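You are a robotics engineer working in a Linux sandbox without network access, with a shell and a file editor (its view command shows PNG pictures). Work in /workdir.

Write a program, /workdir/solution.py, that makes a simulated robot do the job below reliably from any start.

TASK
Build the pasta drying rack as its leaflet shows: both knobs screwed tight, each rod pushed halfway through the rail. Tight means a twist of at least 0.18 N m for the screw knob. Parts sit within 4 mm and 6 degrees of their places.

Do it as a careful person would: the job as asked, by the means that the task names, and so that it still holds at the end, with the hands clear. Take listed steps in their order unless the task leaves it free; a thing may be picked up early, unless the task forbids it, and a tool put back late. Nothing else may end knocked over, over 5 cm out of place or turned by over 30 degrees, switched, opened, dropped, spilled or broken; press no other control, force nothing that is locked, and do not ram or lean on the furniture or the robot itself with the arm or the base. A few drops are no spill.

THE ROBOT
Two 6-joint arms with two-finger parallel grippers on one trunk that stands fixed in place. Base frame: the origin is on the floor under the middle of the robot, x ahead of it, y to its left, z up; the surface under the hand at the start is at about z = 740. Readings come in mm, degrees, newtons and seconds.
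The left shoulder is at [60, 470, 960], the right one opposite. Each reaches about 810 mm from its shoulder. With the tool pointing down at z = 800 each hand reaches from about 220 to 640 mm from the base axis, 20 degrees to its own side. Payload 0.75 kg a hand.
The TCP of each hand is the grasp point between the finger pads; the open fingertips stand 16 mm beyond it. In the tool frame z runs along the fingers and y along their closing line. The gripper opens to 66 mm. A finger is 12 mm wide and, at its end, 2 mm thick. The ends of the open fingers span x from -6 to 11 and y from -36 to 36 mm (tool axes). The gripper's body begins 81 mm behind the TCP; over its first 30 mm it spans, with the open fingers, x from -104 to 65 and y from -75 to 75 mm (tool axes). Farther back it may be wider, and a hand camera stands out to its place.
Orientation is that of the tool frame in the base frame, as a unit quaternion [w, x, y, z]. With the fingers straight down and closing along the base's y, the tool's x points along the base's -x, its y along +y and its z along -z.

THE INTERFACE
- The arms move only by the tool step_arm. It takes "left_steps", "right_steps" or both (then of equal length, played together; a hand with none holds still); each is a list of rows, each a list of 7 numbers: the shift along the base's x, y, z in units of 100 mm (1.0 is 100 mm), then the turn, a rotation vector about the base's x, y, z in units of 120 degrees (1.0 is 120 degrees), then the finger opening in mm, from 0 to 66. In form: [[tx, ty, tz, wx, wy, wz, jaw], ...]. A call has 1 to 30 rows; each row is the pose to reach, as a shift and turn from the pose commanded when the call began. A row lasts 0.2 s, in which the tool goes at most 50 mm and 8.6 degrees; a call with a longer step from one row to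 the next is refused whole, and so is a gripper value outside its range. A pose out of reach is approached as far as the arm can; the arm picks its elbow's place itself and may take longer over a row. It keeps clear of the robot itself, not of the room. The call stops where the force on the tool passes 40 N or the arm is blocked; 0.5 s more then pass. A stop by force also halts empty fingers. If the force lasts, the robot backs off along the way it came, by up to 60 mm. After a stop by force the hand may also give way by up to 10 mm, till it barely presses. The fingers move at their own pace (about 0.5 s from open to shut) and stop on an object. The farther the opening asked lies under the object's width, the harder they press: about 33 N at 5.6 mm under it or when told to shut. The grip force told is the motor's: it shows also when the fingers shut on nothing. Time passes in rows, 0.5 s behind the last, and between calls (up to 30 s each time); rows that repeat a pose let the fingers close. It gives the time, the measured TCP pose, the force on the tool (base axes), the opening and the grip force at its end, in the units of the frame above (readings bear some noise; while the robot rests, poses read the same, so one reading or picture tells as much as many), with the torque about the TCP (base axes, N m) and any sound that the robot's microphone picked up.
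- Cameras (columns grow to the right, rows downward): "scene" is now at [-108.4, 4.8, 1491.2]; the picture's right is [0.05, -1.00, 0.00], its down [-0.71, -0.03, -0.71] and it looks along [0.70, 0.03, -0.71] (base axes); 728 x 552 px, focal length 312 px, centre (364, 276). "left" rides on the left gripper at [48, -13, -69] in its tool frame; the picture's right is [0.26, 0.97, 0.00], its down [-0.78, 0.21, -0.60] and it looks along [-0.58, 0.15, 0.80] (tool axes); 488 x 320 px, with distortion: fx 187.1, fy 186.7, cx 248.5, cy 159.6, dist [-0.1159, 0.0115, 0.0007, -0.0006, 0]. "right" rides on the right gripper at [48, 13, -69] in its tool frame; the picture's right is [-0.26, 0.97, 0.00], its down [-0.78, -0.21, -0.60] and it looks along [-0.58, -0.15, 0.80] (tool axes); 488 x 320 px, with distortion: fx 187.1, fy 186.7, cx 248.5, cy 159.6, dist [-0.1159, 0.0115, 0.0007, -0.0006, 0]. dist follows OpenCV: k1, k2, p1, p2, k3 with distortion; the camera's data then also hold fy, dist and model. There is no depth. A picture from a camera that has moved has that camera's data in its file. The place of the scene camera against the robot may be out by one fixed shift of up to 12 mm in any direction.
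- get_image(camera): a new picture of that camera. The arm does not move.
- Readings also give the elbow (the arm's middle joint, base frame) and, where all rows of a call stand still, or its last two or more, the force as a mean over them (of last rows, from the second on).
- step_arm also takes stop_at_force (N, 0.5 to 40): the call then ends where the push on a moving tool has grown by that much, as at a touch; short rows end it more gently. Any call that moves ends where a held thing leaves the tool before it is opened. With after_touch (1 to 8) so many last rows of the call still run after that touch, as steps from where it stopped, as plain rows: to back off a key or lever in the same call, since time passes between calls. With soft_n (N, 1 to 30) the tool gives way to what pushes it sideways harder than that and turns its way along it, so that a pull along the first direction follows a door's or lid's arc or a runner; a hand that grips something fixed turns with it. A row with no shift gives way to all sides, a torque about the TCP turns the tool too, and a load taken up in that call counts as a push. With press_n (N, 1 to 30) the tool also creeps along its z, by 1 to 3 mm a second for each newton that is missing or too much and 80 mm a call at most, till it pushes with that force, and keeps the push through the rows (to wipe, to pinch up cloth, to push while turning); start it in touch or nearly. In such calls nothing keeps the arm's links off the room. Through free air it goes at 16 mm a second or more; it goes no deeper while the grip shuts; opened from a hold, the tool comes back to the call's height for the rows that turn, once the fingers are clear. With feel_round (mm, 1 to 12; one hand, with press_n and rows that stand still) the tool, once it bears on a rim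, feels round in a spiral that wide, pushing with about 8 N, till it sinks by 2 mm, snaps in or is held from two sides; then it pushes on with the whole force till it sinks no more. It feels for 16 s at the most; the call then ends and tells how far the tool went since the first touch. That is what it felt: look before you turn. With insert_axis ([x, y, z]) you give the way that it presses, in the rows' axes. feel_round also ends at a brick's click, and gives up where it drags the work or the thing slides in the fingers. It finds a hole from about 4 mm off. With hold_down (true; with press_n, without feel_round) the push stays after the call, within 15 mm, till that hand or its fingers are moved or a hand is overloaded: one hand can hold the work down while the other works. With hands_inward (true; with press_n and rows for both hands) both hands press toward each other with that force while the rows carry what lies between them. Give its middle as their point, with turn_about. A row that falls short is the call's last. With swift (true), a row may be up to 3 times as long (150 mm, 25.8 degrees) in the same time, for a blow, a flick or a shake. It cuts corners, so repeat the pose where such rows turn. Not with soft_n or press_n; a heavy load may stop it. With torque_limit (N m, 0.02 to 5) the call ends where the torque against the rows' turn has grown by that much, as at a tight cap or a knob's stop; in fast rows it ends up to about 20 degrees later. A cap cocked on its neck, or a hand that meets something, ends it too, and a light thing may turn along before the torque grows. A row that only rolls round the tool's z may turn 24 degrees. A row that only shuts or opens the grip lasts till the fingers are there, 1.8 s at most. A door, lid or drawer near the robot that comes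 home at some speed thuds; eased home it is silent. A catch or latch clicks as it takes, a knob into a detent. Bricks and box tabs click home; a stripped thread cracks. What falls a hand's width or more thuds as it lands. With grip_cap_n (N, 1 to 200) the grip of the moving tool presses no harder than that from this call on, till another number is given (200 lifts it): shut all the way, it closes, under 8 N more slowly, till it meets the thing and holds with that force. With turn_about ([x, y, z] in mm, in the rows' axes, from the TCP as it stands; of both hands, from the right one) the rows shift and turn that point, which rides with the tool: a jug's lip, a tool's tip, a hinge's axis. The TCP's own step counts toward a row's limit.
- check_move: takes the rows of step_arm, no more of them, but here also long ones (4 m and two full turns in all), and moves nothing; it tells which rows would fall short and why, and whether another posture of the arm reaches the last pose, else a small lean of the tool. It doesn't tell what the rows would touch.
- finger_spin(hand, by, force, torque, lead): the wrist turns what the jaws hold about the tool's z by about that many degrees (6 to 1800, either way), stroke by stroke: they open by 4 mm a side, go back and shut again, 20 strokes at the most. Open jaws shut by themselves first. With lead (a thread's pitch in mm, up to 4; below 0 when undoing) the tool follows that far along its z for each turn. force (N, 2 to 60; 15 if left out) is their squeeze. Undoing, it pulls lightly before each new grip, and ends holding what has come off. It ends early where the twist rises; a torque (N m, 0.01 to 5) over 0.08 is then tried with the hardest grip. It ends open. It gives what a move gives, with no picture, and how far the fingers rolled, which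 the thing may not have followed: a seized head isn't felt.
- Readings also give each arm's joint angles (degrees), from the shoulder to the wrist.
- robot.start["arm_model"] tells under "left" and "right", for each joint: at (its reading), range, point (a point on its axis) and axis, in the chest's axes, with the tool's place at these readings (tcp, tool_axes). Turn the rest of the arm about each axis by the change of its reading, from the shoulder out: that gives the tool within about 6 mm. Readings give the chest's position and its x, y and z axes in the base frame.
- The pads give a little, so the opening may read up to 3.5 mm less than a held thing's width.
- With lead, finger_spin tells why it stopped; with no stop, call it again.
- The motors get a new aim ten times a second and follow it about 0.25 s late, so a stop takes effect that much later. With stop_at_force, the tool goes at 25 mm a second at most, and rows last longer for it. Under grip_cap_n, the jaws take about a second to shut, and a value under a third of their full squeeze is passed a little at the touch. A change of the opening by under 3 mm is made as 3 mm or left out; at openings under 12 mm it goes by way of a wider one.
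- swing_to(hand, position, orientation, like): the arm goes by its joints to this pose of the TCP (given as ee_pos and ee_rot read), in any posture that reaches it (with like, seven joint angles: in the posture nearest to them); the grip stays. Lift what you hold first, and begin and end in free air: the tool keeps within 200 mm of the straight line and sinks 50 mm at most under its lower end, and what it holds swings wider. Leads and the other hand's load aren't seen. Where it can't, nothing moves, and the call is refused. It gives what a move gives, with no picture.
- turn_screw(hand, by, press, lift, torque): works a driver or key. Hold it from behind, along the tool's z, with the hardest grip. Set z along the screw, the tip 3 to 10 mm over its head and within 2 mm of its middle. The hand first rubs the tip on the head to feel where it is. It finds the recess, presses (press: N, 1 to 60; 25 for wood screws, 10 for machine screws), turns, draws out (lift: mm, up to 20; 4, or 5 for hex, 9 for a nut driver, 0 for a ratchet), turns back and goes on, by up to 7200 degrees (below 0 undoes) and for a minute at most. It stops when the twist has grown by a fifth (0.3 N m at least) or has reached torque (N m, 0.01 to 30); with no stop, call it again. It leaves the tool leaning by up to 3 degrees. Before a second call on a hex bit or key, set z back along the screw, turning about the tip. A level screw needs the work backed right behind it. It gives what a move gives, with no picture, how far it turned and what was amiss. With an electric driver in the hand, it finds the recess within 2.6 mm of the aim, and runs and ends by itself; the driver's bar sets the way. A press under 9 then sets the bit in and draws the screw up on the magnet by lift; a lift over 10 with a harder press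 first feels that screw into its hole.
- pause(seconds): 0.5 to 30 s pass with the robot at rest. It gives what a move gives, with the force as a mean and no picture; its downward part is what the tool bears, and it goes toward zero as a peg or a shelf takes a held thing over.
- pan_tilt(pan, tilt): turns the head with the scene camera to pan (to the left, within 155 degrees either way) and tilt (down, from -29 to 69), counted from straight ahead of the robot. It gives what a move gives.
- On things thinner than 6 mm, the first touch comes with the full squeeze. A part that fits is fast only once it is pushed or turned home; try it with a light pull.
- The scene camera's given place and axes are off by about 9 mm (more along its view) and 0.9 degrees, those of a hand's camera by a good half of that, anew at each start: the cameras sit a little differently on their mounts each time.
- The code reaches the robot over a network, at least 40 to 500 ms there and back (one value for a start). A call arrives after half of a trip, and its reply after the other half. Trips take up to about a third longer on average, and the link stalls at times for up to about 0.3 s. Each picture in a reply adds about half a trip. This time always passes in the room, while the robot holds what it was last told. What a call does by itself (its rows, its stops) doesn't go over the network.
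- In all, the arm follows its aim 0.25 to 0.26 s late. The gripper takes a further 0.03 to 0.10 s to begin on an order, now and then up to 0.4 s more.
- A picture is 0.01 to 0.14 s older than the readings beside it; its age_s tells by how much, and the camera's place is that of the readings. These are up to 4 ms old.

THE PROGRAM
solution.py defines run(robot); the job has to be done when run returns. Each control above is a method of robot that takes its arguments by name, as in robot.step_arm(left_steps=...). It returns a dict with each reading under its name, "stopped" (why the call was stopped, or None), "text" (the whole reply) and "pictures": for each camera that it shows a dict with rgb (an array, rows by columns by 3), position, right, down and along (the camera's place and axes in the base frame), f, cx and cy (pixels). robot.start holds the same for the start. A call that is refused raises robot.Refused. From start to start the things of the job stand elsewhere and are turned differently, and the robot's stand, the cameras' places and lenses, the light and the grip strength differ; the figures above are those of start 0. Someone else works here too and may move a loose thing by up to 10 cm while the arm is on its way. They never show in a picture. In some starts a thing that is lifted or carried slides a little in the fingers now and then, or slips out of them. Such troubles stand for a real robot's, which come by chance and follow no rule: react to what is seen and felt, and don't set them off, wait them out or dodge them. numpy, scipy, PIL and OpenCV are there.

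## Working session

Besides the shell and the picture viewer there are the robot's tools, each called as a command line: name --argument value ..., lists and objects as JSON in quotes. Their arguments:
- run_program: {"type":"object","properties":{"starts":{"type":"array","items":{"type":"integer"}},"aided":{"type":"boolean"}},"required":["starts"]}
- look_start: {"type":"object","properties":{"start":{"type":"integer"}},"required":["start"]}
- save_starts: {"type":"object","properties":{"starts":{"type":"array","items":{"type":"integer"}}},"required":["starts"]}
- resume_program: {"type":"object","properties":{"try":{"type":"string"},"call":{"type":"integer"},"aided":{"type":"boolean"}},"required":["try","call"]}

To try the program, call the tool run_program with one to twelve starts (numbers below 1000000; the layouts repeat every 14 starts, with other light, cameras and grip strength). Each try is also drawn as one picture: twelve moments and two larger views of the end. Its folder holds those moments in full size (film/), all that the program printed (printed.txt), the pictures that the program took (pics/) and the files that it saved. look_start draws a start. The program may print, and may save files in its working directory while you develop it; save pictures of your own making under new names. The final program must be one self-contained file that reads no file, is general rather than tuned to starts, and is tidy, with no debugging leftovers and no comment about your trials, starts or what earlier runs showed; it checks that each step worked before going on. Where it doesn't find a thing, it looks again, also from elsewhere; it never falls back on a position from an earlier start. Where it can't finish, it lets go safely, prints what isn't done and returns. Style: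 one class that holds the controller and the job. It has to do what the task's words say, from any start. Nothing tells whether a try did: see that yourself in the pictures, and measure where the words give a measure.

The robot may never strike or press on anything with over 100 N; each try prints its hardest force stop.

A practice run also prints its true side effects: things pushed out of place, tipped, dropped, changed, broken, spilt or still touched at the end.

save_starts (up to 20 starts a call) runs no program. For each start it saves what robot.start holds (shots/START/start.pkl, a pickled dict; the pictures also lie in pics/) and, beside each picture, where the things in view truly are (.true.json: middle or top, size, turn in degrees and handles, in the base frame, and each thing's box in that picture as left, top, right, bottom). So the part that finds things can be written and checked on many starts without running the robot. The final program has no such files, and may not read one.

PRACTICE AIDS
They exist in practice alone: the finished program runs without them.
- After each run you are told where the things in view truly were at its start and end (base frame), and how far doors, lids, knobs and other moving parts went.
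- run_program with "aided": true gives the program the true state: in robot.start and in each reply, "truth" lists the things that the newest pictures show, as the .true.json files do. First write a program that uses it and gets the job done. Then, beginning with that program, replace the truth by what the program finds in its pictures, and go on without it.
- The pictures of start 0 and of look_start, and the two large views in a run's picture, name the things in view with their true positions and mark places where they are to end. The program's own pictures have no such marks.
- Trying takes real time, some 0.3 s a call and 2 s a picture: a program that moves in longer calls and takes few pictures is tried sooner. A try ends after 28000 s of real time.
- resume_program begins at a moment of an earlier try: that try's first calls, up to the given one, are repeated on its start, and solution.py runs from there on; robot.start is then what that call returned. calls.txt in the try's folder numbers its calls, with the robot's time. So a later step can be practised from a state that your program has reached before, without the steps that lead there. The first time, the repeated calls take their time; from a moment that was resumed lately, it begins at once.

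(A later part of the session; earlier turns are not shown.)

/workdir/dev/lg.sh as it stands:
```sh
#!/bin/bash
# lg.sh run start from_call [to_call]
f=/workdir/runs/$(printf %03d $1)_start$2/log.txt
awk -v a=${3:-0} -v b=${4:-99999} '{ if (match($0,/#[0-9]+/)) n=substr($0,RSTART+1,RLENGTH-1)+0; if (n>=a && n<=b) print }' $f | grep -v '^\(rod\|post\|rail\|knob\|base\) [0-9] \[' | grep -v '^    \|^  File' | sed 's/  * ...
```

```bash
cd /workdir; dev/lg.sh 25 128 310 410 | grep -av 'rod1:.*rod2' | grep -av 'drive.*at \[[0-9. -]* 1[1][0-9][0-9]' | cut -c1-180; dev/lg.sh 25 134 325 362 | cut -c1-180
```

```text
 #311 drive right t=499.7 (1.4) at [343.8 -111.5 978.7] err [0.6 1.8 1.2] dq [0.1 0.1 -0.4 0 0 0.2] F [-0.6, -0.1, -4.2] w 52.1 
 #312 drive right t=501.4 (1.7) at [343.5 -110.8 1014.7] err [-0.1 0.7 1] dq [0.1 -0.2 0.1 0 -0.3 0] F [0.4, -0.4, -4.6] w 52.1 
 #313 look right dcam [0.2 -0.1 -0.2 0 0 -0] base1:90/92(1.0mm,0.3d) rail1:57/57M(1.0mm,0.3d) post1:56/60(1.5mm,0.2d) post2:14/16 knob1:35/42(1.9mm,0.3d)
 final [-0.2 0.1 172.4 -0.1 0 0]
== CHECKPOINT set_knob call 313 t=501.4
 #314 drive right t=506.8 (5.4) at [383.5 -220.5 822.1] err [0.8 0.3 0.8] dq [0.1 -0.2 0 -0.2 -0.2 -0.2] F [1.5, 0.1, 1.2] w 66.1 
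 #315 look right dcam [0.1 0.2 0.6 0 0 0] base1:60/68M(2.4mm,1.1d) post1:0/29!(4.8mm,1.1d) post2:11/11(1.3mm,1.2d) knob2:54/64
 #316 drive right t=508.5 (1.7) at [352 -207.7 786.8] err [0.6 0.6 -0.6] dq [0 0 0 0 -0.4 0.1] F [2.1, 0.3, 3.6] w 52.1 
 #317 look right dcam [0 0.6 -0.1 -0.1 0 -0.1] base1:43/48M(2.8mm,1.2d) knob2:0/66w100!
SETBACK the knob 2 is not where it was 
== CHECKPOINT recover call 317 t=508.5
 #321 drive right t=512.8 (1.4) at [365.7 -213.4 799.9] err [1.1 -0.2 -0.3] dq [-0.1 0.2 -0.2 0.1 0.1 -0.1] F [-1.7, -0.4, -4.8] w 52.1 
 #322 drive right t=514.4 (1.6) at [388.7 -221.7 825.2] err [0.1 0.9 0.5] dq [0.1 0.1 -0.3 0.1 0.2 -0.1] F [-1.1, -0.3, -4.1] w 52.1 
== CHECKPOINT scan call 323 t=520.1
 #324 look scene dcam [0.5 -0.5 0.1 0 0 -0] base1:137/166(1.0mm,0.2d)
 #325 look left dcam [0 0 0 0 0 -0] 
 #330 drive left t=530.7 (3.1) at [429.1 361.4 1067.7] err [-1.5 0.3 -0.6] dq [0.2 -0.3 0.5 -0.4 -0.2 -0.1] F [-8.7, 0.4, -5.0] w 65.8 
 #333 look right dcam [0 0 0 0 0 -0] 
 #334 drive right t=537.3 (4.1) at [316 -472.4 1067.8] err [0.7 0.2 0.7] dq [0 0.2 -0.3 0.1 0.1 0.4] F [4.8, -0.4, 3.3] w 66.1 
 #337 look right dcam [-0.4 0.1 0.2 0 0 0] base1:159/159 rod1:8/51! rod3:20/42 rod7:42/44 rail1:35/36 post1:57/59 knob1:38/51
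 search knob 1/1 in 2.7s [277 -225.2 740 30.2]
 #342 drive right t=553.9 (7.7) at [353.8 41.5 997.4] err [2.4 0.1 1.7] dq [-0.3 0.5 -1.2 0.2 0.6 -0.3] F [-8.2, -12.5, -3.6] w 66.1 
 #343 look right dcam [0.8 0 -0.2 -0.1 0 -0.1] base1:104/105 rail1:64/65 knob1:27/42 knob2:48/61(1.5mm,0.4d)
 #344 drive right t=558.6 (4.7) at [256.3 -44.4 963.7] err [-0.1 1.7 0.3] dq [0 0 -0.1 0.1 -0.3 -0] F [2.9, 10.1, 0.7] w 66.1 
== CHECKPOINT set_knob call 346 t=562.5
 #347 drive right t=568.4 (5.9) at [334.7 -242.9 821.5] err [0.6 0.2 0.1] dq [0.1 -0.2 0 -0.2 -0.3 0.6] F [-0.4, 0.6, 2.3] w 66.1 
 #348 look right dcam [-0.5 0.8 0.6 -0.1 0 -0.2] base1:40/50(1.5mm,0.1d) post1:15/16M(1.3mm,0.1d) post2:26/26(1.7mm,0.1d) knob2:52/64
 #349 drive right t=570.1 (1.7) at [302.2 -229.6 788.3] err [0.4 0.4 0.9] dq [0 -0.2 0.1 0 -0.1 0.1] F [3.2, 0.9, 2.0] w 52.1 
 #350 look right dcam [0 0.3 -0.2 0 0 -0] base1:31/34 knob2:47/66
 #351 drive right t=571.7 (1.6) at [291.5 -228.8 776.1] err [0.9 -1 -0] dq [-0.2 0 -0.1 -0.1 0.1 -0.4] F [2.1, 0.8, 2.0] w 52.1 
 #352 drive right t=573.1 (1.4) at [279.8 -224.8 764.4] err [0.2 0.4 -0.3] dq [0.1 0 0 0 -0.1 -0.2] F [2.6, 1.5, 1.8] w 52.1 
 #354 drive right t=576.1 (1.4) at [278.1 -223.9 780.5] err [-0.7 0.5 1.3] dq [0 -0.3 0.3 0.2 -0.1 -0.1] F [4.9, 3.1, -5.6] w 30.4 
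 #355 drive right t=577.7 (1.6) at [277.4 -223.9 816] err [-0.7 0.1 0.6] dq [0.1 -0.1 0.1 0 0.1 -0.2] F [5.7, 3.8, -4.9] w 30.4 
 #356 look right dcam [0 0.3 -0.2 0 0 0.1] base1:33/43M(2.6mm,0.7d) post1:16/17(1.9mm,0.4d) knob2:38/68(1.4mm,2.4d)
 #357 drive right t=583.5 (5.8) at [362.3 143.1 993.8] err [-1.9 0.6 -3.2] dq [0.2 0.1 0.3 -0.3 -0.2 0.1] F [-5.3, -12.7, -1.5] w 30.4 
 #358 look right dcam [0 0 0 0 0 0] knob2:37/63M(1.9mm,3.6d)
 #359 drive left t=589.9 (6.4) at [406.6 224.7 979.2] err [1.9 1.3 -0] dq [-0.2 0.3 -0.6 -0.2 0.3 0.1] F [-9.1, 2.8, -0.6] w 65.8 
 #360 drive right t=591.1 (1.2) at [362.9 142.3 984.5] err [-2.1 0.3 -0.8] dq [0.1 -0.1 0.4 0.2 -0.2 -0.2] F [-8.6, -12.9, -3.2] w 30.4 
 #361 look right dcam [0.3 0.1 0 0 0 0] rail1:17/19(2.6mm,0.8d) knob2:33/63M(2.2mm,3.6d)
 #362 look left dcam [0 0.2 0.5 0 -0.1 -0.1] base1:26/27 rail1:46/46 post2:54/56 knob2:23/47!
 #362 look left dcam [0 0 0 0 0 0] knob2:22/48!
 #364 drive left t=600.7 (9.6) at [270.3 181 978.5] err [0.6 1.1 -0.2] dq [-0.1 -0.1 -0.1 0.5 -0.1 -0.4] F [0.8, -0.4, 2.2] w 65.8 
 #365 look left dcam [0.2 0 0.4 0.1 0 0.1] base1:33/33 rail1:69/73 post1:49/52 post2:23/26 knob2:28/43M(3.8mm,1.0d)
 #367 drive left t=610.7 (10.0) at [370.5 223.2 985] err [0.2 2.1 -2.1] dq [-0.3 0.2 0.2 -0.2 0.1 -0.4] F [-7.8, 1.6, 0.0] w 65.8 
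 #368 look left dcam [0 0.2 0.3 0.1 -0.1 0] base1:53/67 rail1:51/55 post2:64/65 knob2:28/59
 offset [-2.3 -5.2 20.2 -3.3 -3 1.9] sd [0.51, 0.32]
 #369 drive right t=612.6 (1.9) at [368.4 141.6 972.6] err [-0.7 0.3 -0.7] dq [0.1 0.1 -0.2 -0.4 0.3 0.4] F [7.8, 14.7, 0.8] w 30.4 
 #370 look right dcam [0.3 0 0 0 0 0.1] rail1:19/19 knob2:30/57M(1.5mm,5.1d)
 #371 look left dcam [0 0.1 0 0 0 -0] base1:52/64 rail1:42/45 post2:63/65 knob2:23/62!
 #371 look left dcam [0 0 0 0 0 0] knob2:22/64!
 offset [-0.8 0.9 8.5 3.9 2.8 -0.7] sd [1.01, 0.46]
 #372 drive right t=615.3 (2.7) at [369.2 141.3 963.8] err [-0.1 -0.8 1.7] dq [0 -0.3 0.3 -0.1 -0.1 0.3] F [-7.3, -12.4, -0.4] w 30.4 
 #373 look right dcam [0.1 0.1 0 0 0 0] rail1:14/14 knob2:32/70!
 #373 look right dcam [0 0 0 0 0 -0] knob2:32/70!
 #374 look left dcam [0 0.2 0 0 0 0] base1:57/70 rail1:35/37 post2:62/65 knob2:10/52!
 #374 look left dcam [0 0 0 0 0 -0] knob2:18/71!
SETBACK the knob 2 has shifted in the fingers 
== CHECKPOINT recover call 374 t=615.3
 #380 drive right t=628.7 (2.1) at [370 141.7 993.2] err [0.5 0.2 -0.9] dq [-0.1 0.3 -0.6 0 0.5 0.2] F [-1.2, -1.4, -5.0] w 30.4 
 #381 drive right t=633.3 (4.6) at [444.8 -283.7 809.7] err [-1.9 -0.3 -0.9] dq [0.1 -0.1 0.4 -0.1 -0.1 0.1] F [2.6, 1.7, 1.8] w 30.4 
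 #382 look right dcam [-0.2 -0.1 0 0 -0.1 0.1] rail1:72/72 post1:55/55 knob2:27/61!
 #383 drive right t=635.3 (2.0) at [446.2 -284.1 774.8] err [-0.3 -0.7 -0.8] dq [0 0.1 0 -0.2 0 0.2] F [-7.2, -3.5, 2.6] w 30.4 
 #384 drive right t=636.7 (1.4) at [447.5 -283.3 765.2] err [0.9 0.1 1.1] dq [-0.1 -0.1 0 0.1 0 0.2] F [-9.2, -1.6, 8.6] w 30.1 
 #386 drive right t=640.1 (1.5) at [456.9 -293.1 779.2] err [-1.2 -0.3 -0.7] dq [0.1 0.1 -0.1 -0.3 0.3 0.2] F [-2.2, 0.0, -4.0] w 52.1 
 #387 drive right t=641.7 (1.6) at [474.6 -309.6 804.4] err [-0.2 0.2 0.2] dq [0 0.1 -0.2 0.1 0.3 0.4] F [-3.1, 0.1, -4.8] w 52.1 
 #388 look right dcam [0.6 0.1 0.5 0 -0.1 0.1] base1:45/48 rail1:140/145 post1:63/65 post2:27/27 knob2:53/64(1.5mm,0.1d)
== CHECKPOINT scan call 389 t=646.9
 #390 look scene dcam [0 0 0 0 0 0] base1:129/161
 #391 look left dcam [0 0 0 0 0 -0] 
 #392 drive left t=652.0 (5.1) at [273.7 236.6 1057.4] err [0.5 0.8 -1.2] dq [-0.1 0.1 0.1 0 0 0.2] F [1.4, -0.3, 1.8] w 65.8 
 #394 drive left t=657.2 (5.2) at [126 14 955] err [-1 0.8 -0.4] dq [0 -0.3 0.3 0.6 -0.3 0] F [1.0, 12.0, -1.5] w 65.8 
 #399 look right dcam [0 0 0 0 0 -0] 
 #400 drive right t=672.4 (5.2) at [356.9 -226.2 1059.6] err [1.4 -0.8 0.8] dq [-0.3 0 -0.2 0.1 0 -0.1] F [-0.7, 1.1, 4.4] w 66.1 
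 #404 drive right t=681.6 (3.0) at [266.6 -22.9 1060.4] err [-0.1 0.9 -1.5] dq [0 0.2 0 0.1 -0.1 -0.1] F [-2.2, -7.7, -2.1] w 66.1 
== CHECKPOINT set_knob call 407 t=685.3
 #408 drive right t=691.4 (6.1) at [485.9 -322.4 821.7] err [-0.9 1.4 0.3] dq [0.2 0 0 0 0.2 0.2] F [-10.8, -0.9, 1.6] w 66.1 
 #409 look right dcam [0.2 0.2 0 0.1 -0.1 0] base1:56/58 rail1:146/151 post1:62/66 post2:54/54 knob2:52/65
 #410 drive right t=693.1 (1.7) at [464.2 -299 787.4] err [0.9 0.4 -0] dq [0.1 -0.1 0 0 -0.3 0] F [3.7, 0.2, 2.1] w 52.1 
 #325 look right dcam [-0.2 -0.6 -0.5 0 -0.1 0.1] base1:90/90 rail1:63/63 post1:19/19 post2:57/59 knob2:29/43
 final [0.1 0.1 174.5 0 0 -0]
== CHECKPOINT set_knob call 325 t=519.3
 #326 drive right t=523.0 (3.7) at [456.2 -261.7 821] err [-0.1 -1.7 -0.6] dq [-0.2 0.2 -0.2 -0.2 0.4 0.2] F [-2.9, -1.2, 1.5] w 66.0 
 #327 look right dcam [0.1 1 0.6 0 0 0.1] base1:55/61 rail1:111/115 post2:66/66 knob1:52/64
 #328 drive right t=524.9 (1.9) at [430.3 -240.2 787.9] err [0.8 -0.2 0.5] dq [-0.1 0 -0.1 0 0.1 0.2] F [2.2, -0.8, 3.1] w 52.0 
 #329 look right dcam [0 0.4 -0.2 0 0 0] base1:35/38 rail1:75/78 post2:64/64 knob1:53/66
 #330 drive right t=526.6 (1.7) at [420.3 -233.5 776.3] err [-0.1 -0.4 0.2] dq [0 0 -0.1 -0.2 0.2 0.1] F [1.2, 0.2, 2.5] w 52.0 
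 #331 drive right t=528.1 (1.5) at [411.2 -226.4 764] err [-0.2 -0.1 -0.7] dq [0 0.1 0 -0.1 -0.1 0.2] F [3.2, 0.2, 2.4] w 52.0 
 #333 drive right t=531.2 (1.5) at [409.9 -226.1 777.1] err [-0.3 0.4 -0.9] dq [0 0.1 0.1 0.2 -0.1 -0.2] F [10.3, 2.6, -6.9] w 29.0 
 #334 drive right t=532.9 (1.7) at [409.7 -225.6 811.7] err [-0.3 0.5 -0.3] dq [0 0.1 -0.1 0.1 0.1 -0.1] F [9.9, 3.4, -5.6] w 29.0 
 #335 look right dcam [0.1 0 0 0 0.1 -0] base1:37/41M(3.6mm,0.0d) rail1:8/19w5!(3.6mm,0.0d) post2:7/27!(3.7mm,0.0d) knob1:41/64M(1.3mm,4.8d)
 #336 drive right t=538.4 (5.5) at [387.8 155.4 996.9] err [0.2 1.3 1.2] dq [0 0.4 -1 0 0.6 0.1] F [-7.8, -14.8, -1.8] w 29.0 
 #337 look right dcam [0 -0.1 0 0 0 0] knob1:38/60(1.1mm,2.0d)
 #338 drive left t=545.0 (6.6) at [414.6 225.8 973.2] err [-0.2 2.5 -2.1] dq [-0.3 0 0.4 -0.2 0 -0.5] F [-9.8, 2.3, -1.1] w 65.5 
 #339 drive right t=546.2 (1.2) at [388.3 155.8 981.4] err [-0.3 0.1 -0.3] dq [0.1 0.2 -0.5 -0.3 0.5 0.3] F [-8.7, -14.5, -2.7] w 29.0 
 #340 look right dcam [0 0.1 0 0 0 0] knob1:36/66
 #341 look left dcam [-0.3 0.9 -0.2 0 -0.2 -0.2] base1:29/31(1.7mm,0.2d) rail1:30/30(1.9mm,0.2d) post1:49/53(2.2mm,0.2d) post2:18/18(1.3mm,0.2d) knob1:20/47
 offset [0.4 2.6 20.3 -0.3 -0.1 -0.2] sd [0.74, 0.46]
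 #342 drive right t=548.5 (2.3) at [388 155.5 970.6] err [1.9 0 -0.2] dq [-0.1 0.1 -0.1 -0.1 -0.3 0] F [10.7, 17.9, 1.3] w 29.0 
 #343 look right dcam [0 0.1 0 0 0 0] knob1:35/66
 #344 look left dcam [-0.1 0.1 -0.1 0 0 -0.1] base1:34/36 rail1:32/32 post1:51/55 post2:19/19 knob1:25/47
 offset [0.3 2.1 9.5 0.3 0.2 -0] sd [0.65, 0.44]
 #345 drive right t=551.3 (2.8) at [385.9 155.4 961.9] err [-0.3 0 3] dq [0 -0.2 -0.1 0.2 0.2 -0.1] F [1.0, 1.4, 3.4] w 29.0 
 #346 look right dcam [0.2 1.2 0.4 0 0 -0] rail1:21/21 knob1:29/66!(1.1mm,0.1d)
 #346 look right dcam [0 0 0 0 0 0] knob1:25/56!
 #347 look left dcam [-0.2 0.1 0 0 0 -0] base1:40/42 rail1:28/29 post1:52/56 post2:19/19 knob1:16/49!
 #347 look left dcam [0 0 0 0 0 -0] knob1:17/48!
SETBACK the knob 1 has shifted in the fingers 
== CHECKPOINT recover call 347 t=551.3
 #349 drive left t=558.5 (4.9) at [364.2 420.6 1181.6] err [0.9 -0.2 0.4] dq [0 0.1 -0.2 0.1 0 0] F [5.9, -1.4, 4.6] w 65.5 
 #352 drive right t=562.2 (1.9) at [385.2 155.3 988.6] err [-0.7 -0.8 -2.2] dq [0 0 0.2 0 0.2 -0.1] F [-0.3, -0.2, -5.2] w 28.5 
 #353 drive right t=566.2 (4.0) at [426.7 -236.8 807.9] err [2.6 0.7 0.5] dq [-0.1 0 -0.3 0.2 -0.3 0.1] F [2.1, 1.5, 2.2] w 28.5 
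 #354 look right dcam [-0.5 0 -0.4 -0.1 -0.1 0.1] base1:15/15 rail1:74/74 post2:52/52 knob1:30/62(1.0mm,0.2d)
 #355 drive right t=568.5 (2.3) at [422.4 -236.5 773.6] err [-1.4 0.4 0.9] dq [0.1 -0.3 0.4 0.1 -0.1 0.1] F [-2.0, -0.4, 2.8] w 28.5 
 #356 drive right t=570.1 (1.6) at [420.6 -238.1 762.3] err [-3.2 -1.2 1] dq [0 -0.4 0.8 -0.1 0 -0] F [-6.6, -1.0, 7.7] w 28.5 
 #358 drive right t=572.7 (1.5) at [427.2 -249.8 773.5] err [-3.9 -0.9 -1.8] dq [0 -0.2 1.1 0.1 -0.5 -0.1] F [-1.1, 0.4, -4.7] w 51.5 
 #359 drive right t=574.5 (1.8) at [444.4 -267.4 796.9] err [-1.9 -0.7 -0.5] dq [-0.1 -0.2 0.7 0.1 -0.3 -0.4] F [-2.7, -0.2, -4.3] w 51.5 
 #360 look right dcam [0.5 0.4 0 0 0 -0] base1:43/44M rail1:141/142 post2:64/65 knob1:52/65(0.9mm,0.1d)
 #361 drive right t=579.8 (5.3) at [359.8 -415.2 1175.4] err [0.4 1.4 -2.3] dq [0.2 0.3 0.1 0.1 0.1 0.2] F [7.7, 1.2, 4.3] w 65.5 
== CHECKPOINT scan call 361 t=579.8
 #362 look scene dcam [0 -0.1 0.1 0 0 0] base1:165/168
```

```bash
cd /workdir && ls && wc -l src/*.py && cat dev/build.py
```

```text
dev
pics
runs
shots
solution.py
src
start0
  401 src/a_geom.py
  395 src/b_see.py
  238 src/c_move.py
  226 src/d_job.py
   63 src/e_base.py
  227 src/f_hand.py
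  255 src/g_build.py
   86 src/z_run.py
 1891 total
# build.py [exp.py] [checkpoint.pkl]  -> solution.py with dev harness;  build.py final -> clean
import sys,glob,base64,os,re
R=os.path.dirname(os.path.abspath(__file__))+'/..'
src=''.join(open(f).read() for f in sorted(glob.glob(R+'/src/[a-z]_*.py')))
if sys.argv[1:]!=['final']:
    exp=[a for a in sys.argv[1:] if a.endswith('.py')]; ck=[a for a in sys.argv[1:] if a.endswith('.pkl')]
    src+=f"\n_STATE={base64.b64encode(open(ck[0],'rb').read()) if ck else None!r}\n_CALL0={int(re.findall(r'ck_(\d+)',ck[0])[0]) if ck else 0}\n_MARKS='scan move_base set_post set_rail set_knob set_rod tighten reseat relocate recover verify'.split()\n"
    src+=open(R+'/dev/harness.py').read()+(open(exp[0]).read() if exp else '\ndef _main(d): d.run()\n')
else: src=''.join(l for l in src.splitlines(True) if not l.strip().startswith('log(') and not l.rstrip().endswith('# dev'))
open(R+'/solution.py','w').write(src); compile(src,'s','exec')
```

```bash
cd /workdir && cat src/g_build.py
```

```text
    # ------------------------------------------------------------ putting parts together

    def offset(self, name):
        """How far a part is from its seat, as a twist in the seat's frame."""
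        seat = self.seats[name]
        return twist(inv(self.where(seat.host) @ seat.T) @ self.where(name))

    def left(self, name):
        """How far a part still has to go along its way."""
        return -self.offset(name)[:3] @ self.seats[name].way

    def shortfall(self, name):
        """How far a part is from home; a rod can also have gone too far."""
        return abs(self.left(name)) if name.startswith("rod") else self.left(name)

    def scatter(self, name, covariance=None):
        """How uncertain a part's tips are against its seat: across its way, and along it."""
        seat = self.seats[name]
        if covariance is None:
            covariance = self.doubt(name, seat.host)
        tips = np.array([(A @ covariance @ A.T)[:3, :3] for tip in seat.tips for A in [adjoint(pose(-tip))]])
        along = tips @ seat.way @ seat.way
        return np.sqrt([(np.trace(tips, axis1=1, axis2=2) - along).max(), along.max()])

    def observe(self, name):
        """Posts the free hand where its camera tells most about how a held part meets its seat."""
        seat, hand, T = self.seats[name], self.nodes[name].parent, self.where(name)
        poses = [self.aim_at(name, left) for left in np.linspace(0, seat.depth + 30, 3)]
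        claimed = np.vstack([self.q[hand], self.reach(hand, np.array(poses + [poses[0] @ pose(-50 * Z)]))])
        known = inv(self.doubt(name, seat.host))
        shown = {n: (self.nodes[n].kind, self.where(n), self.surroundings(n)) for n in [name] + seat.guides}

        def information(view, n):
            weight, J = self.contour(view, *shown[n])[3:]
            pull = J.T @ weight / 0.4**2
            A = (J.T * weight) @ J / 0.4**2 - np.outer(pull, pull) / (weight.sum() / 0.4**2 + 16)
            to_part = adjoint(inv(shown[n][1]) @ T)
            return to_part.T @ self.temper(view, A, len(J)) @ A @ to_part * (len(J) > 20) + 1e-4 * np.eye(6)

        def worth(view):
            noise = inv(information(view, name)) + inv(sum(information(view, n) for n in seat.guides))
            across, along = self.scatter(name, inv(known + inv(noise)))
            return -np.hypot(across, along) - 0.015 * view.effort

        mouth = carry(self.where(seat.host) @ seat.T @ pose(-seat.depth * seat.way), seat.tips)
        points = np.vstack([mouth, carry(T, seat.tips)])
        self.visit(OTHER[hand], self.viewpoints(OTHER[hand], points, (120, 260), (10, 70), 25, claimed[~np.isnan(claimed[:, 0])]), worth)

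    def aim_at(self, name, left):
        """The tool pose that brings the held part so far short of its seat.

        Once the part has entered, the seat guides it, and only a slip along its way counts.
        """
        seat, grip = self.seats[name], self.nodes[name].T
        if seat.entered is not None:
            grip = seat.entered @ pose((inv(seat.entered) @ grip)[:3, 3] @ seat.way * seat.way)
        return self.where(seat.host) @ seat.T @ pose(-left * seat.way) @ inv(grip)

    def measure(self, name, limits=np.inf):
        """How far a held part is seen to be short of its seat, looking from new sides till it is so certain."""
        hand = self.nodes[name].parent
        seen = self.check_grip(name, [hand, OTHER[hand]])
        for _ in range(2):
            if not seen.intersection(self.seats[name].guides) or (self.scatter(name) > limits).any():
                self.observe(name)
                seen |= self.check_grip(name, [OTHER[hand]])
        log("   offset", self.offset(name), "sd", self.scatter(name).round(2).tolist())
        return self.left(name)

    def advance(self, name, left, pace, push=None, limits=np.inf):
        """Moves the held part to so far short of its seat; returns how far short it is seen to be."""
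        hand, goal = self.nodes[name].parent, self.aim_at(name, left)
        if np.isnan(self.reach(hand, goal)[0]):
            raise Setback(f"the {name} can't be brought to its place in this grip")
        self.glide(hand, goal, pace, push)
        return self.measure(name, limits)

    def back_out(self, name):
        """Draws a held part straight back till it is clear of its seat."""
        seat, hand = self.seats[name], self.nodes[name].parent
        way = self.where(seat.host)[:3, :3] @ seat.T[:3, :3] @ seat.way
        self.glide(hand, pose((self.left(name) - seat.depth - 25) * way) @ self.where(hand), 6, 0 * Z)
        seat.entered = None

    def insert(self, plan, **seat):
        """Fetches a part and slides it into a seat.

        The seat is a pose T on a host. The part gets there along a way (in its own frame), by a
        depth, with its tips ahead; the guides are the parts that show where it has to go in.
        """
        name, hand, depth = plan.name, plan.hand, seat["depth"]
        seat = self.seats[name] = SimpleNamespace(hold=plan.hold, entered=None, **seat)
        self.fetch(plan)
        self.travel(hand, self.reach(hand, self.aim_at(name, depth + 30)))
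        self.check_grip(name, [hand])
        for attempt in range(9):
            if attempt % 2 == 0:
                self.observe(name)
            self.advance(name, depth + 16, 10, limits=(0.8, 1.5))
            self.advance(name, depth + 5, 6)
            grip = self.nodes[name].T
            if self.advance(name, depth - 7, 3, 0 * Z) < depth - 2.7:
                seat.entered = grip
                if self.slide(name) if name.startswith("rod") else self.push_home(name):
                    return self.release(name)
            self.back_out(name)
        raise Setback(f"the {name} does not go in")

    def push_home(self, name):
        """Pushes the held part the rest of its way; tells whether it got there."""
        return any(self.advance(name, -beyond, 5, 0 * Z) < 2 for beyond in (4, 8, 12))

    def slide(self, name):
        """Slides a rod along in a light grip, which slips before the rod can jam and tip the rack.

        Tells whether the rod is far enough in to stay.
        """
        node, seat = self.nodes[name], self.seats[name]
        self.set_jaw(node.parent, 0, LIGHT_GRIP)
        for _ in range(10):
            left = self.left(name)
            if abs(left) < 1.2 or np.linalg.norm((inv(seat.entered) @ node.T)[:3, 3]) > 14:
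                break
            step = np.clip(left + 0.5 * np.sign(left), -35, 35)
            self.P[node.slot, node.slot] += np.diag(np.square([0.5 + 0.06 * abs(step), 0, 0, 0, 0, 0]))
            self.advance(name, left - step, 6, 0 * Z, (np.inf, 1 if abs(left) < 35 else 3))
        if self.left(name) < seat.depth - 25:
            return True
        self.set_jaw(node.parent, 0)
        return False

    def release(self, name):
        """Lets go of a part that is in its seat, and sees how it stays there."""
        seat, node = self.seats[name], self.nodes[name]
        hand, seat.entered = node.parent, None
        self.glide(hand, self.where(hand), 5, 0 * Z)
        self.add(name, seat.host, self.relative(name, seat.host)[0], np.r_[1 + np.abs(seat.way), 1, 1, 1], node.kind)
        if node.kind == "post":
            # Its foot stands on the socket's floor, which no picture shows.
            self.fuse(name, seat.host, seat.T, np.diag([2, 2, 100, 0, 0, 0]), np.zeros(6))
        self.let_go(hand, seat.hold.opening)
        if not any([self.look(camera, self.landmarks(name)).fits[name].seen for camera in (hand, OTHER[hand])]):
            self.suspects.add(name)
            raise Setback(f"the {name} did not stay in its place")
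        log("   final", self.offset(name), self.scatter(name))

    def reseat(self, name):
        """Takes a part that sits short of its seat, or beyond it, and slides it there."""
        seat = self.seats[name]
        plan = self.choose(name, HANDS, seat.hold, (self.where(seat.host) @ seat.T)[None], 0 * Z)
        if plan is None:
            raise Setback(f"the {name} is out of place and out of reach")
        self.grasp(plan)
        seat.entered = inv(self.where(plan.hand)) @ self.where(seat.host) @ seat.T @ pose(-self.left(name) * seat.way)
        self.observe(name)
        if not (self.slide(name) if name.startswith("rod") else self.push_home(name)):
            self.back_out(name)
            raise Setback(f"the {name} does not go home")
        self.release(name)

    def set_post(self):
        taken = [np.sign(self.seats[n].T[0, 3]) for n in self.mounted("post")]
        seats = np.concatenate([pose((s * SOCKET_X, 0, SOCKET_FLOOR)) @ turns(Z, 4) for s in (-1, 1) if s not in taken])
        places, depth = self.where("base 1") @ seats, COLLAR_TOP - SOCKET_FLOOR
        plan = cheapest(self.choose(n, HANDS, SHAPES["post"].holds[0], places, (depth + 30) * Z, -places[:, 1, 3] / 100)
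                        for n in self.loose("post"))
        if plan is None:
            return self.bring_near("post", ["right"])
        self.insert(plan, host="base 1", T=seats[plan.place], way=-Z, depth=depth,
                    tips=lattice((-13, 13), (-13, 13), [0]), guides=["base 1"])

    def set_rail(self):
        a, b = sorted((carry(self.nodes[n].T, STUD_TOP * Z[None])[0] for n in self.parts("post")), key=lambda p: p[0])
        middle = [*(a + b)[:2] / 2, SOCKET_FLOOR + POST_HEIGHT + RAIL_HEIGHT / 2]
        seats = pose(middle, np.arctan2(b[1] - a[1], b[0] - a[0]) / DEG * Z) @ turns(Z, 2)
        depth = STUD_TOP - POST_HEIGHT
        plan = self.choose("rail 1", HANDS, SHAPES["rail"].holds[0], self.where("base 1") @ seats, (depth + 30) * Z)
        if plan is None:
            return self.bring_near("rail", ["right"])
        self.insert(plan, host="base 1", T=seats[plan.place], way=-Z, depth=depth,
                    tips=lattice((-SOCKET_X, SOCKET_X), [0], [-RAIL_HEIGHT / 2]), guides=self.parts("post"))

    def set_knob(self):
        """Puts a knob on a free stud, as far as it goes without turning."""
        taken = [self.nodes[n].parent for n in self.mounted("knob")]
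        seats = [(n, pose((KNOB_SEAT + THREAD) * Z) @ T) for n in self.parts("post") if n not in taken for T in turns(Z, 12)]
        places, depth = np.array([self.where(n) @ T for n, T in seats]), STUD_TOP - KNOB_SEAT - THREAD
        plan = cheapest(self.choose(n, HANDS, SHAPES["knob"].holds[0], places, (depth + 30) * Z) for n in self.loose("knob"))
        if plan is None:
            return self.bring_near("knob", HANDS)
        host, T = seats[plan.place]
        self.insert(plan, host=host, T=T, way=-Z, depth=depth, tips=np.zeros((1, 3)), guides=[host, "rail 1"])

    def tighten(self, name):
        """Screws a knob down in long strokes of the wrist, then twists it till the fingers slip."""
        hold, host = SHAPES["knob"].holds[0], self.nodes[name].parent
        upright = hold.grips[hold.grips[:, 2, 2] < -0.999]
        height = np.clip(self.nodes[name].T[2, 3] - KNOB_SEAT, 0, THREAD)

        def goal(grip, above=0):
            return self.where(host) @ pose((KNOB_SEAT + height + above) * Z) @ grip

        hand = min(HANDS, key=lambda h: self.strain(h, goal(upright), 44, [name]).min())
        wound = np.abs(self.reach(hand, goal(upright, 40))[:, 5] - SIDE[hand] * STROKE / 2)
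        grip = upright[np.nan_to_num(wound, nan=999).argmin()]
        self.go_home(OTHER[hand])
        self.jaw[hand] = hold.opening
        self.travel(hand, self.reach(hand, goal(grip, 40)))
        self.sight(hand, name, 0.5)
        self.glide(hand, goal(grip, 20))
        self.glide(hand, goal(grip), 6)
        snug = False
        for _ in range(14):
            self.settle(hand, goal(grip), (1.2, 1.2, 2))
            if not self.pinch(hand, hold):
                break
            if snug:
                torque = max(self.roll(hand, 12, 4)[0] for _ in range(2))
                log("   torque", torque, self.opening[hand], twist(inv(goal(grip)) @ self.where(hand)))
                if torque > TIGHT:
                    self.tight.add(name)
                    break
            else:
                torque, stopped = self.roll(hand, STROKE, torque_limit=0.2)
                snug = torque > 0.15 or stopped
                height = 0 if snug else max(height - STROKE / 360, 0)
                log("   stroke", self.reply["time"], self.reply[hand + "_wrist_torque"], self.opening[hand], twist(inv(goal(grip)) @ self.where(hand)))
            self.set_jaw(hand, 44)
            self.roll(hand, twist(inv(self.where(hand)) @ goal(grip) @ about(Z, STROKE / 2))[5] - STROKE / 2)
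        self.add(name, host, pose((KNOB_SEAT + height) * Z), [0.3, 0.3, 2, 0.3, 0.3, 0.1], "knob")
        self.let_go(hand, hold.opening)
        self.sight(hand, name, 0.5)
        log("   final", twist(self.nodes[name].T))
        if name not in self.tight:
            raise Setback(f"the {name} does not get tight")

    def set_rod(self):
        """Pushes a rod halfway through the rail, filling the holes from right to left."""
        rail, depth, rolls = self.where("rail 1"), ROD_HALF + 13, np.arange(-15, 16, 5)
        front = about(Z, -90 * np.sign(rail[1, 0]))
        taken = [round((inv(front) @ self.seats[n].T)[1, 3] / HOLE_PITCH) for n in self.mounted("rod")]
        hole = min(k for k in range(-3, 4) if k not in taken)
        seats, plans = front @ pose(hole * HOLE_PITCH * Y) @ about(X, rolls), []
        for name in self.loose("rod"):
            for hold, flip in zip(SHAPES["rod"].holds, turns(Z, 2)):
                plans.append(self.choose(name, ["left"], hold, rail @ seats @ flip, -(depth + 30) * (rail @ front)[:3, 0],
                                         0.3 * (rolls / 15)**2 + self.where(name)[1, 3] / 60))
                if plans[-1]:
                    plans[-1].flip = flip
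        plan = cheapest(plans)
        if plan is None:
            return self.bring_near("rod", ["left"], lambda places: 4 * places[:, 1, 0]**2)
        self.insert(plan, host="rail 1", T=seats[plan.place] @ plan.flip, way=plan.flip[:3, 0], depth=depth,
                    tips=carry(plan.flip, ROD_HALF * X[None]), guides=["rail 1"])
```

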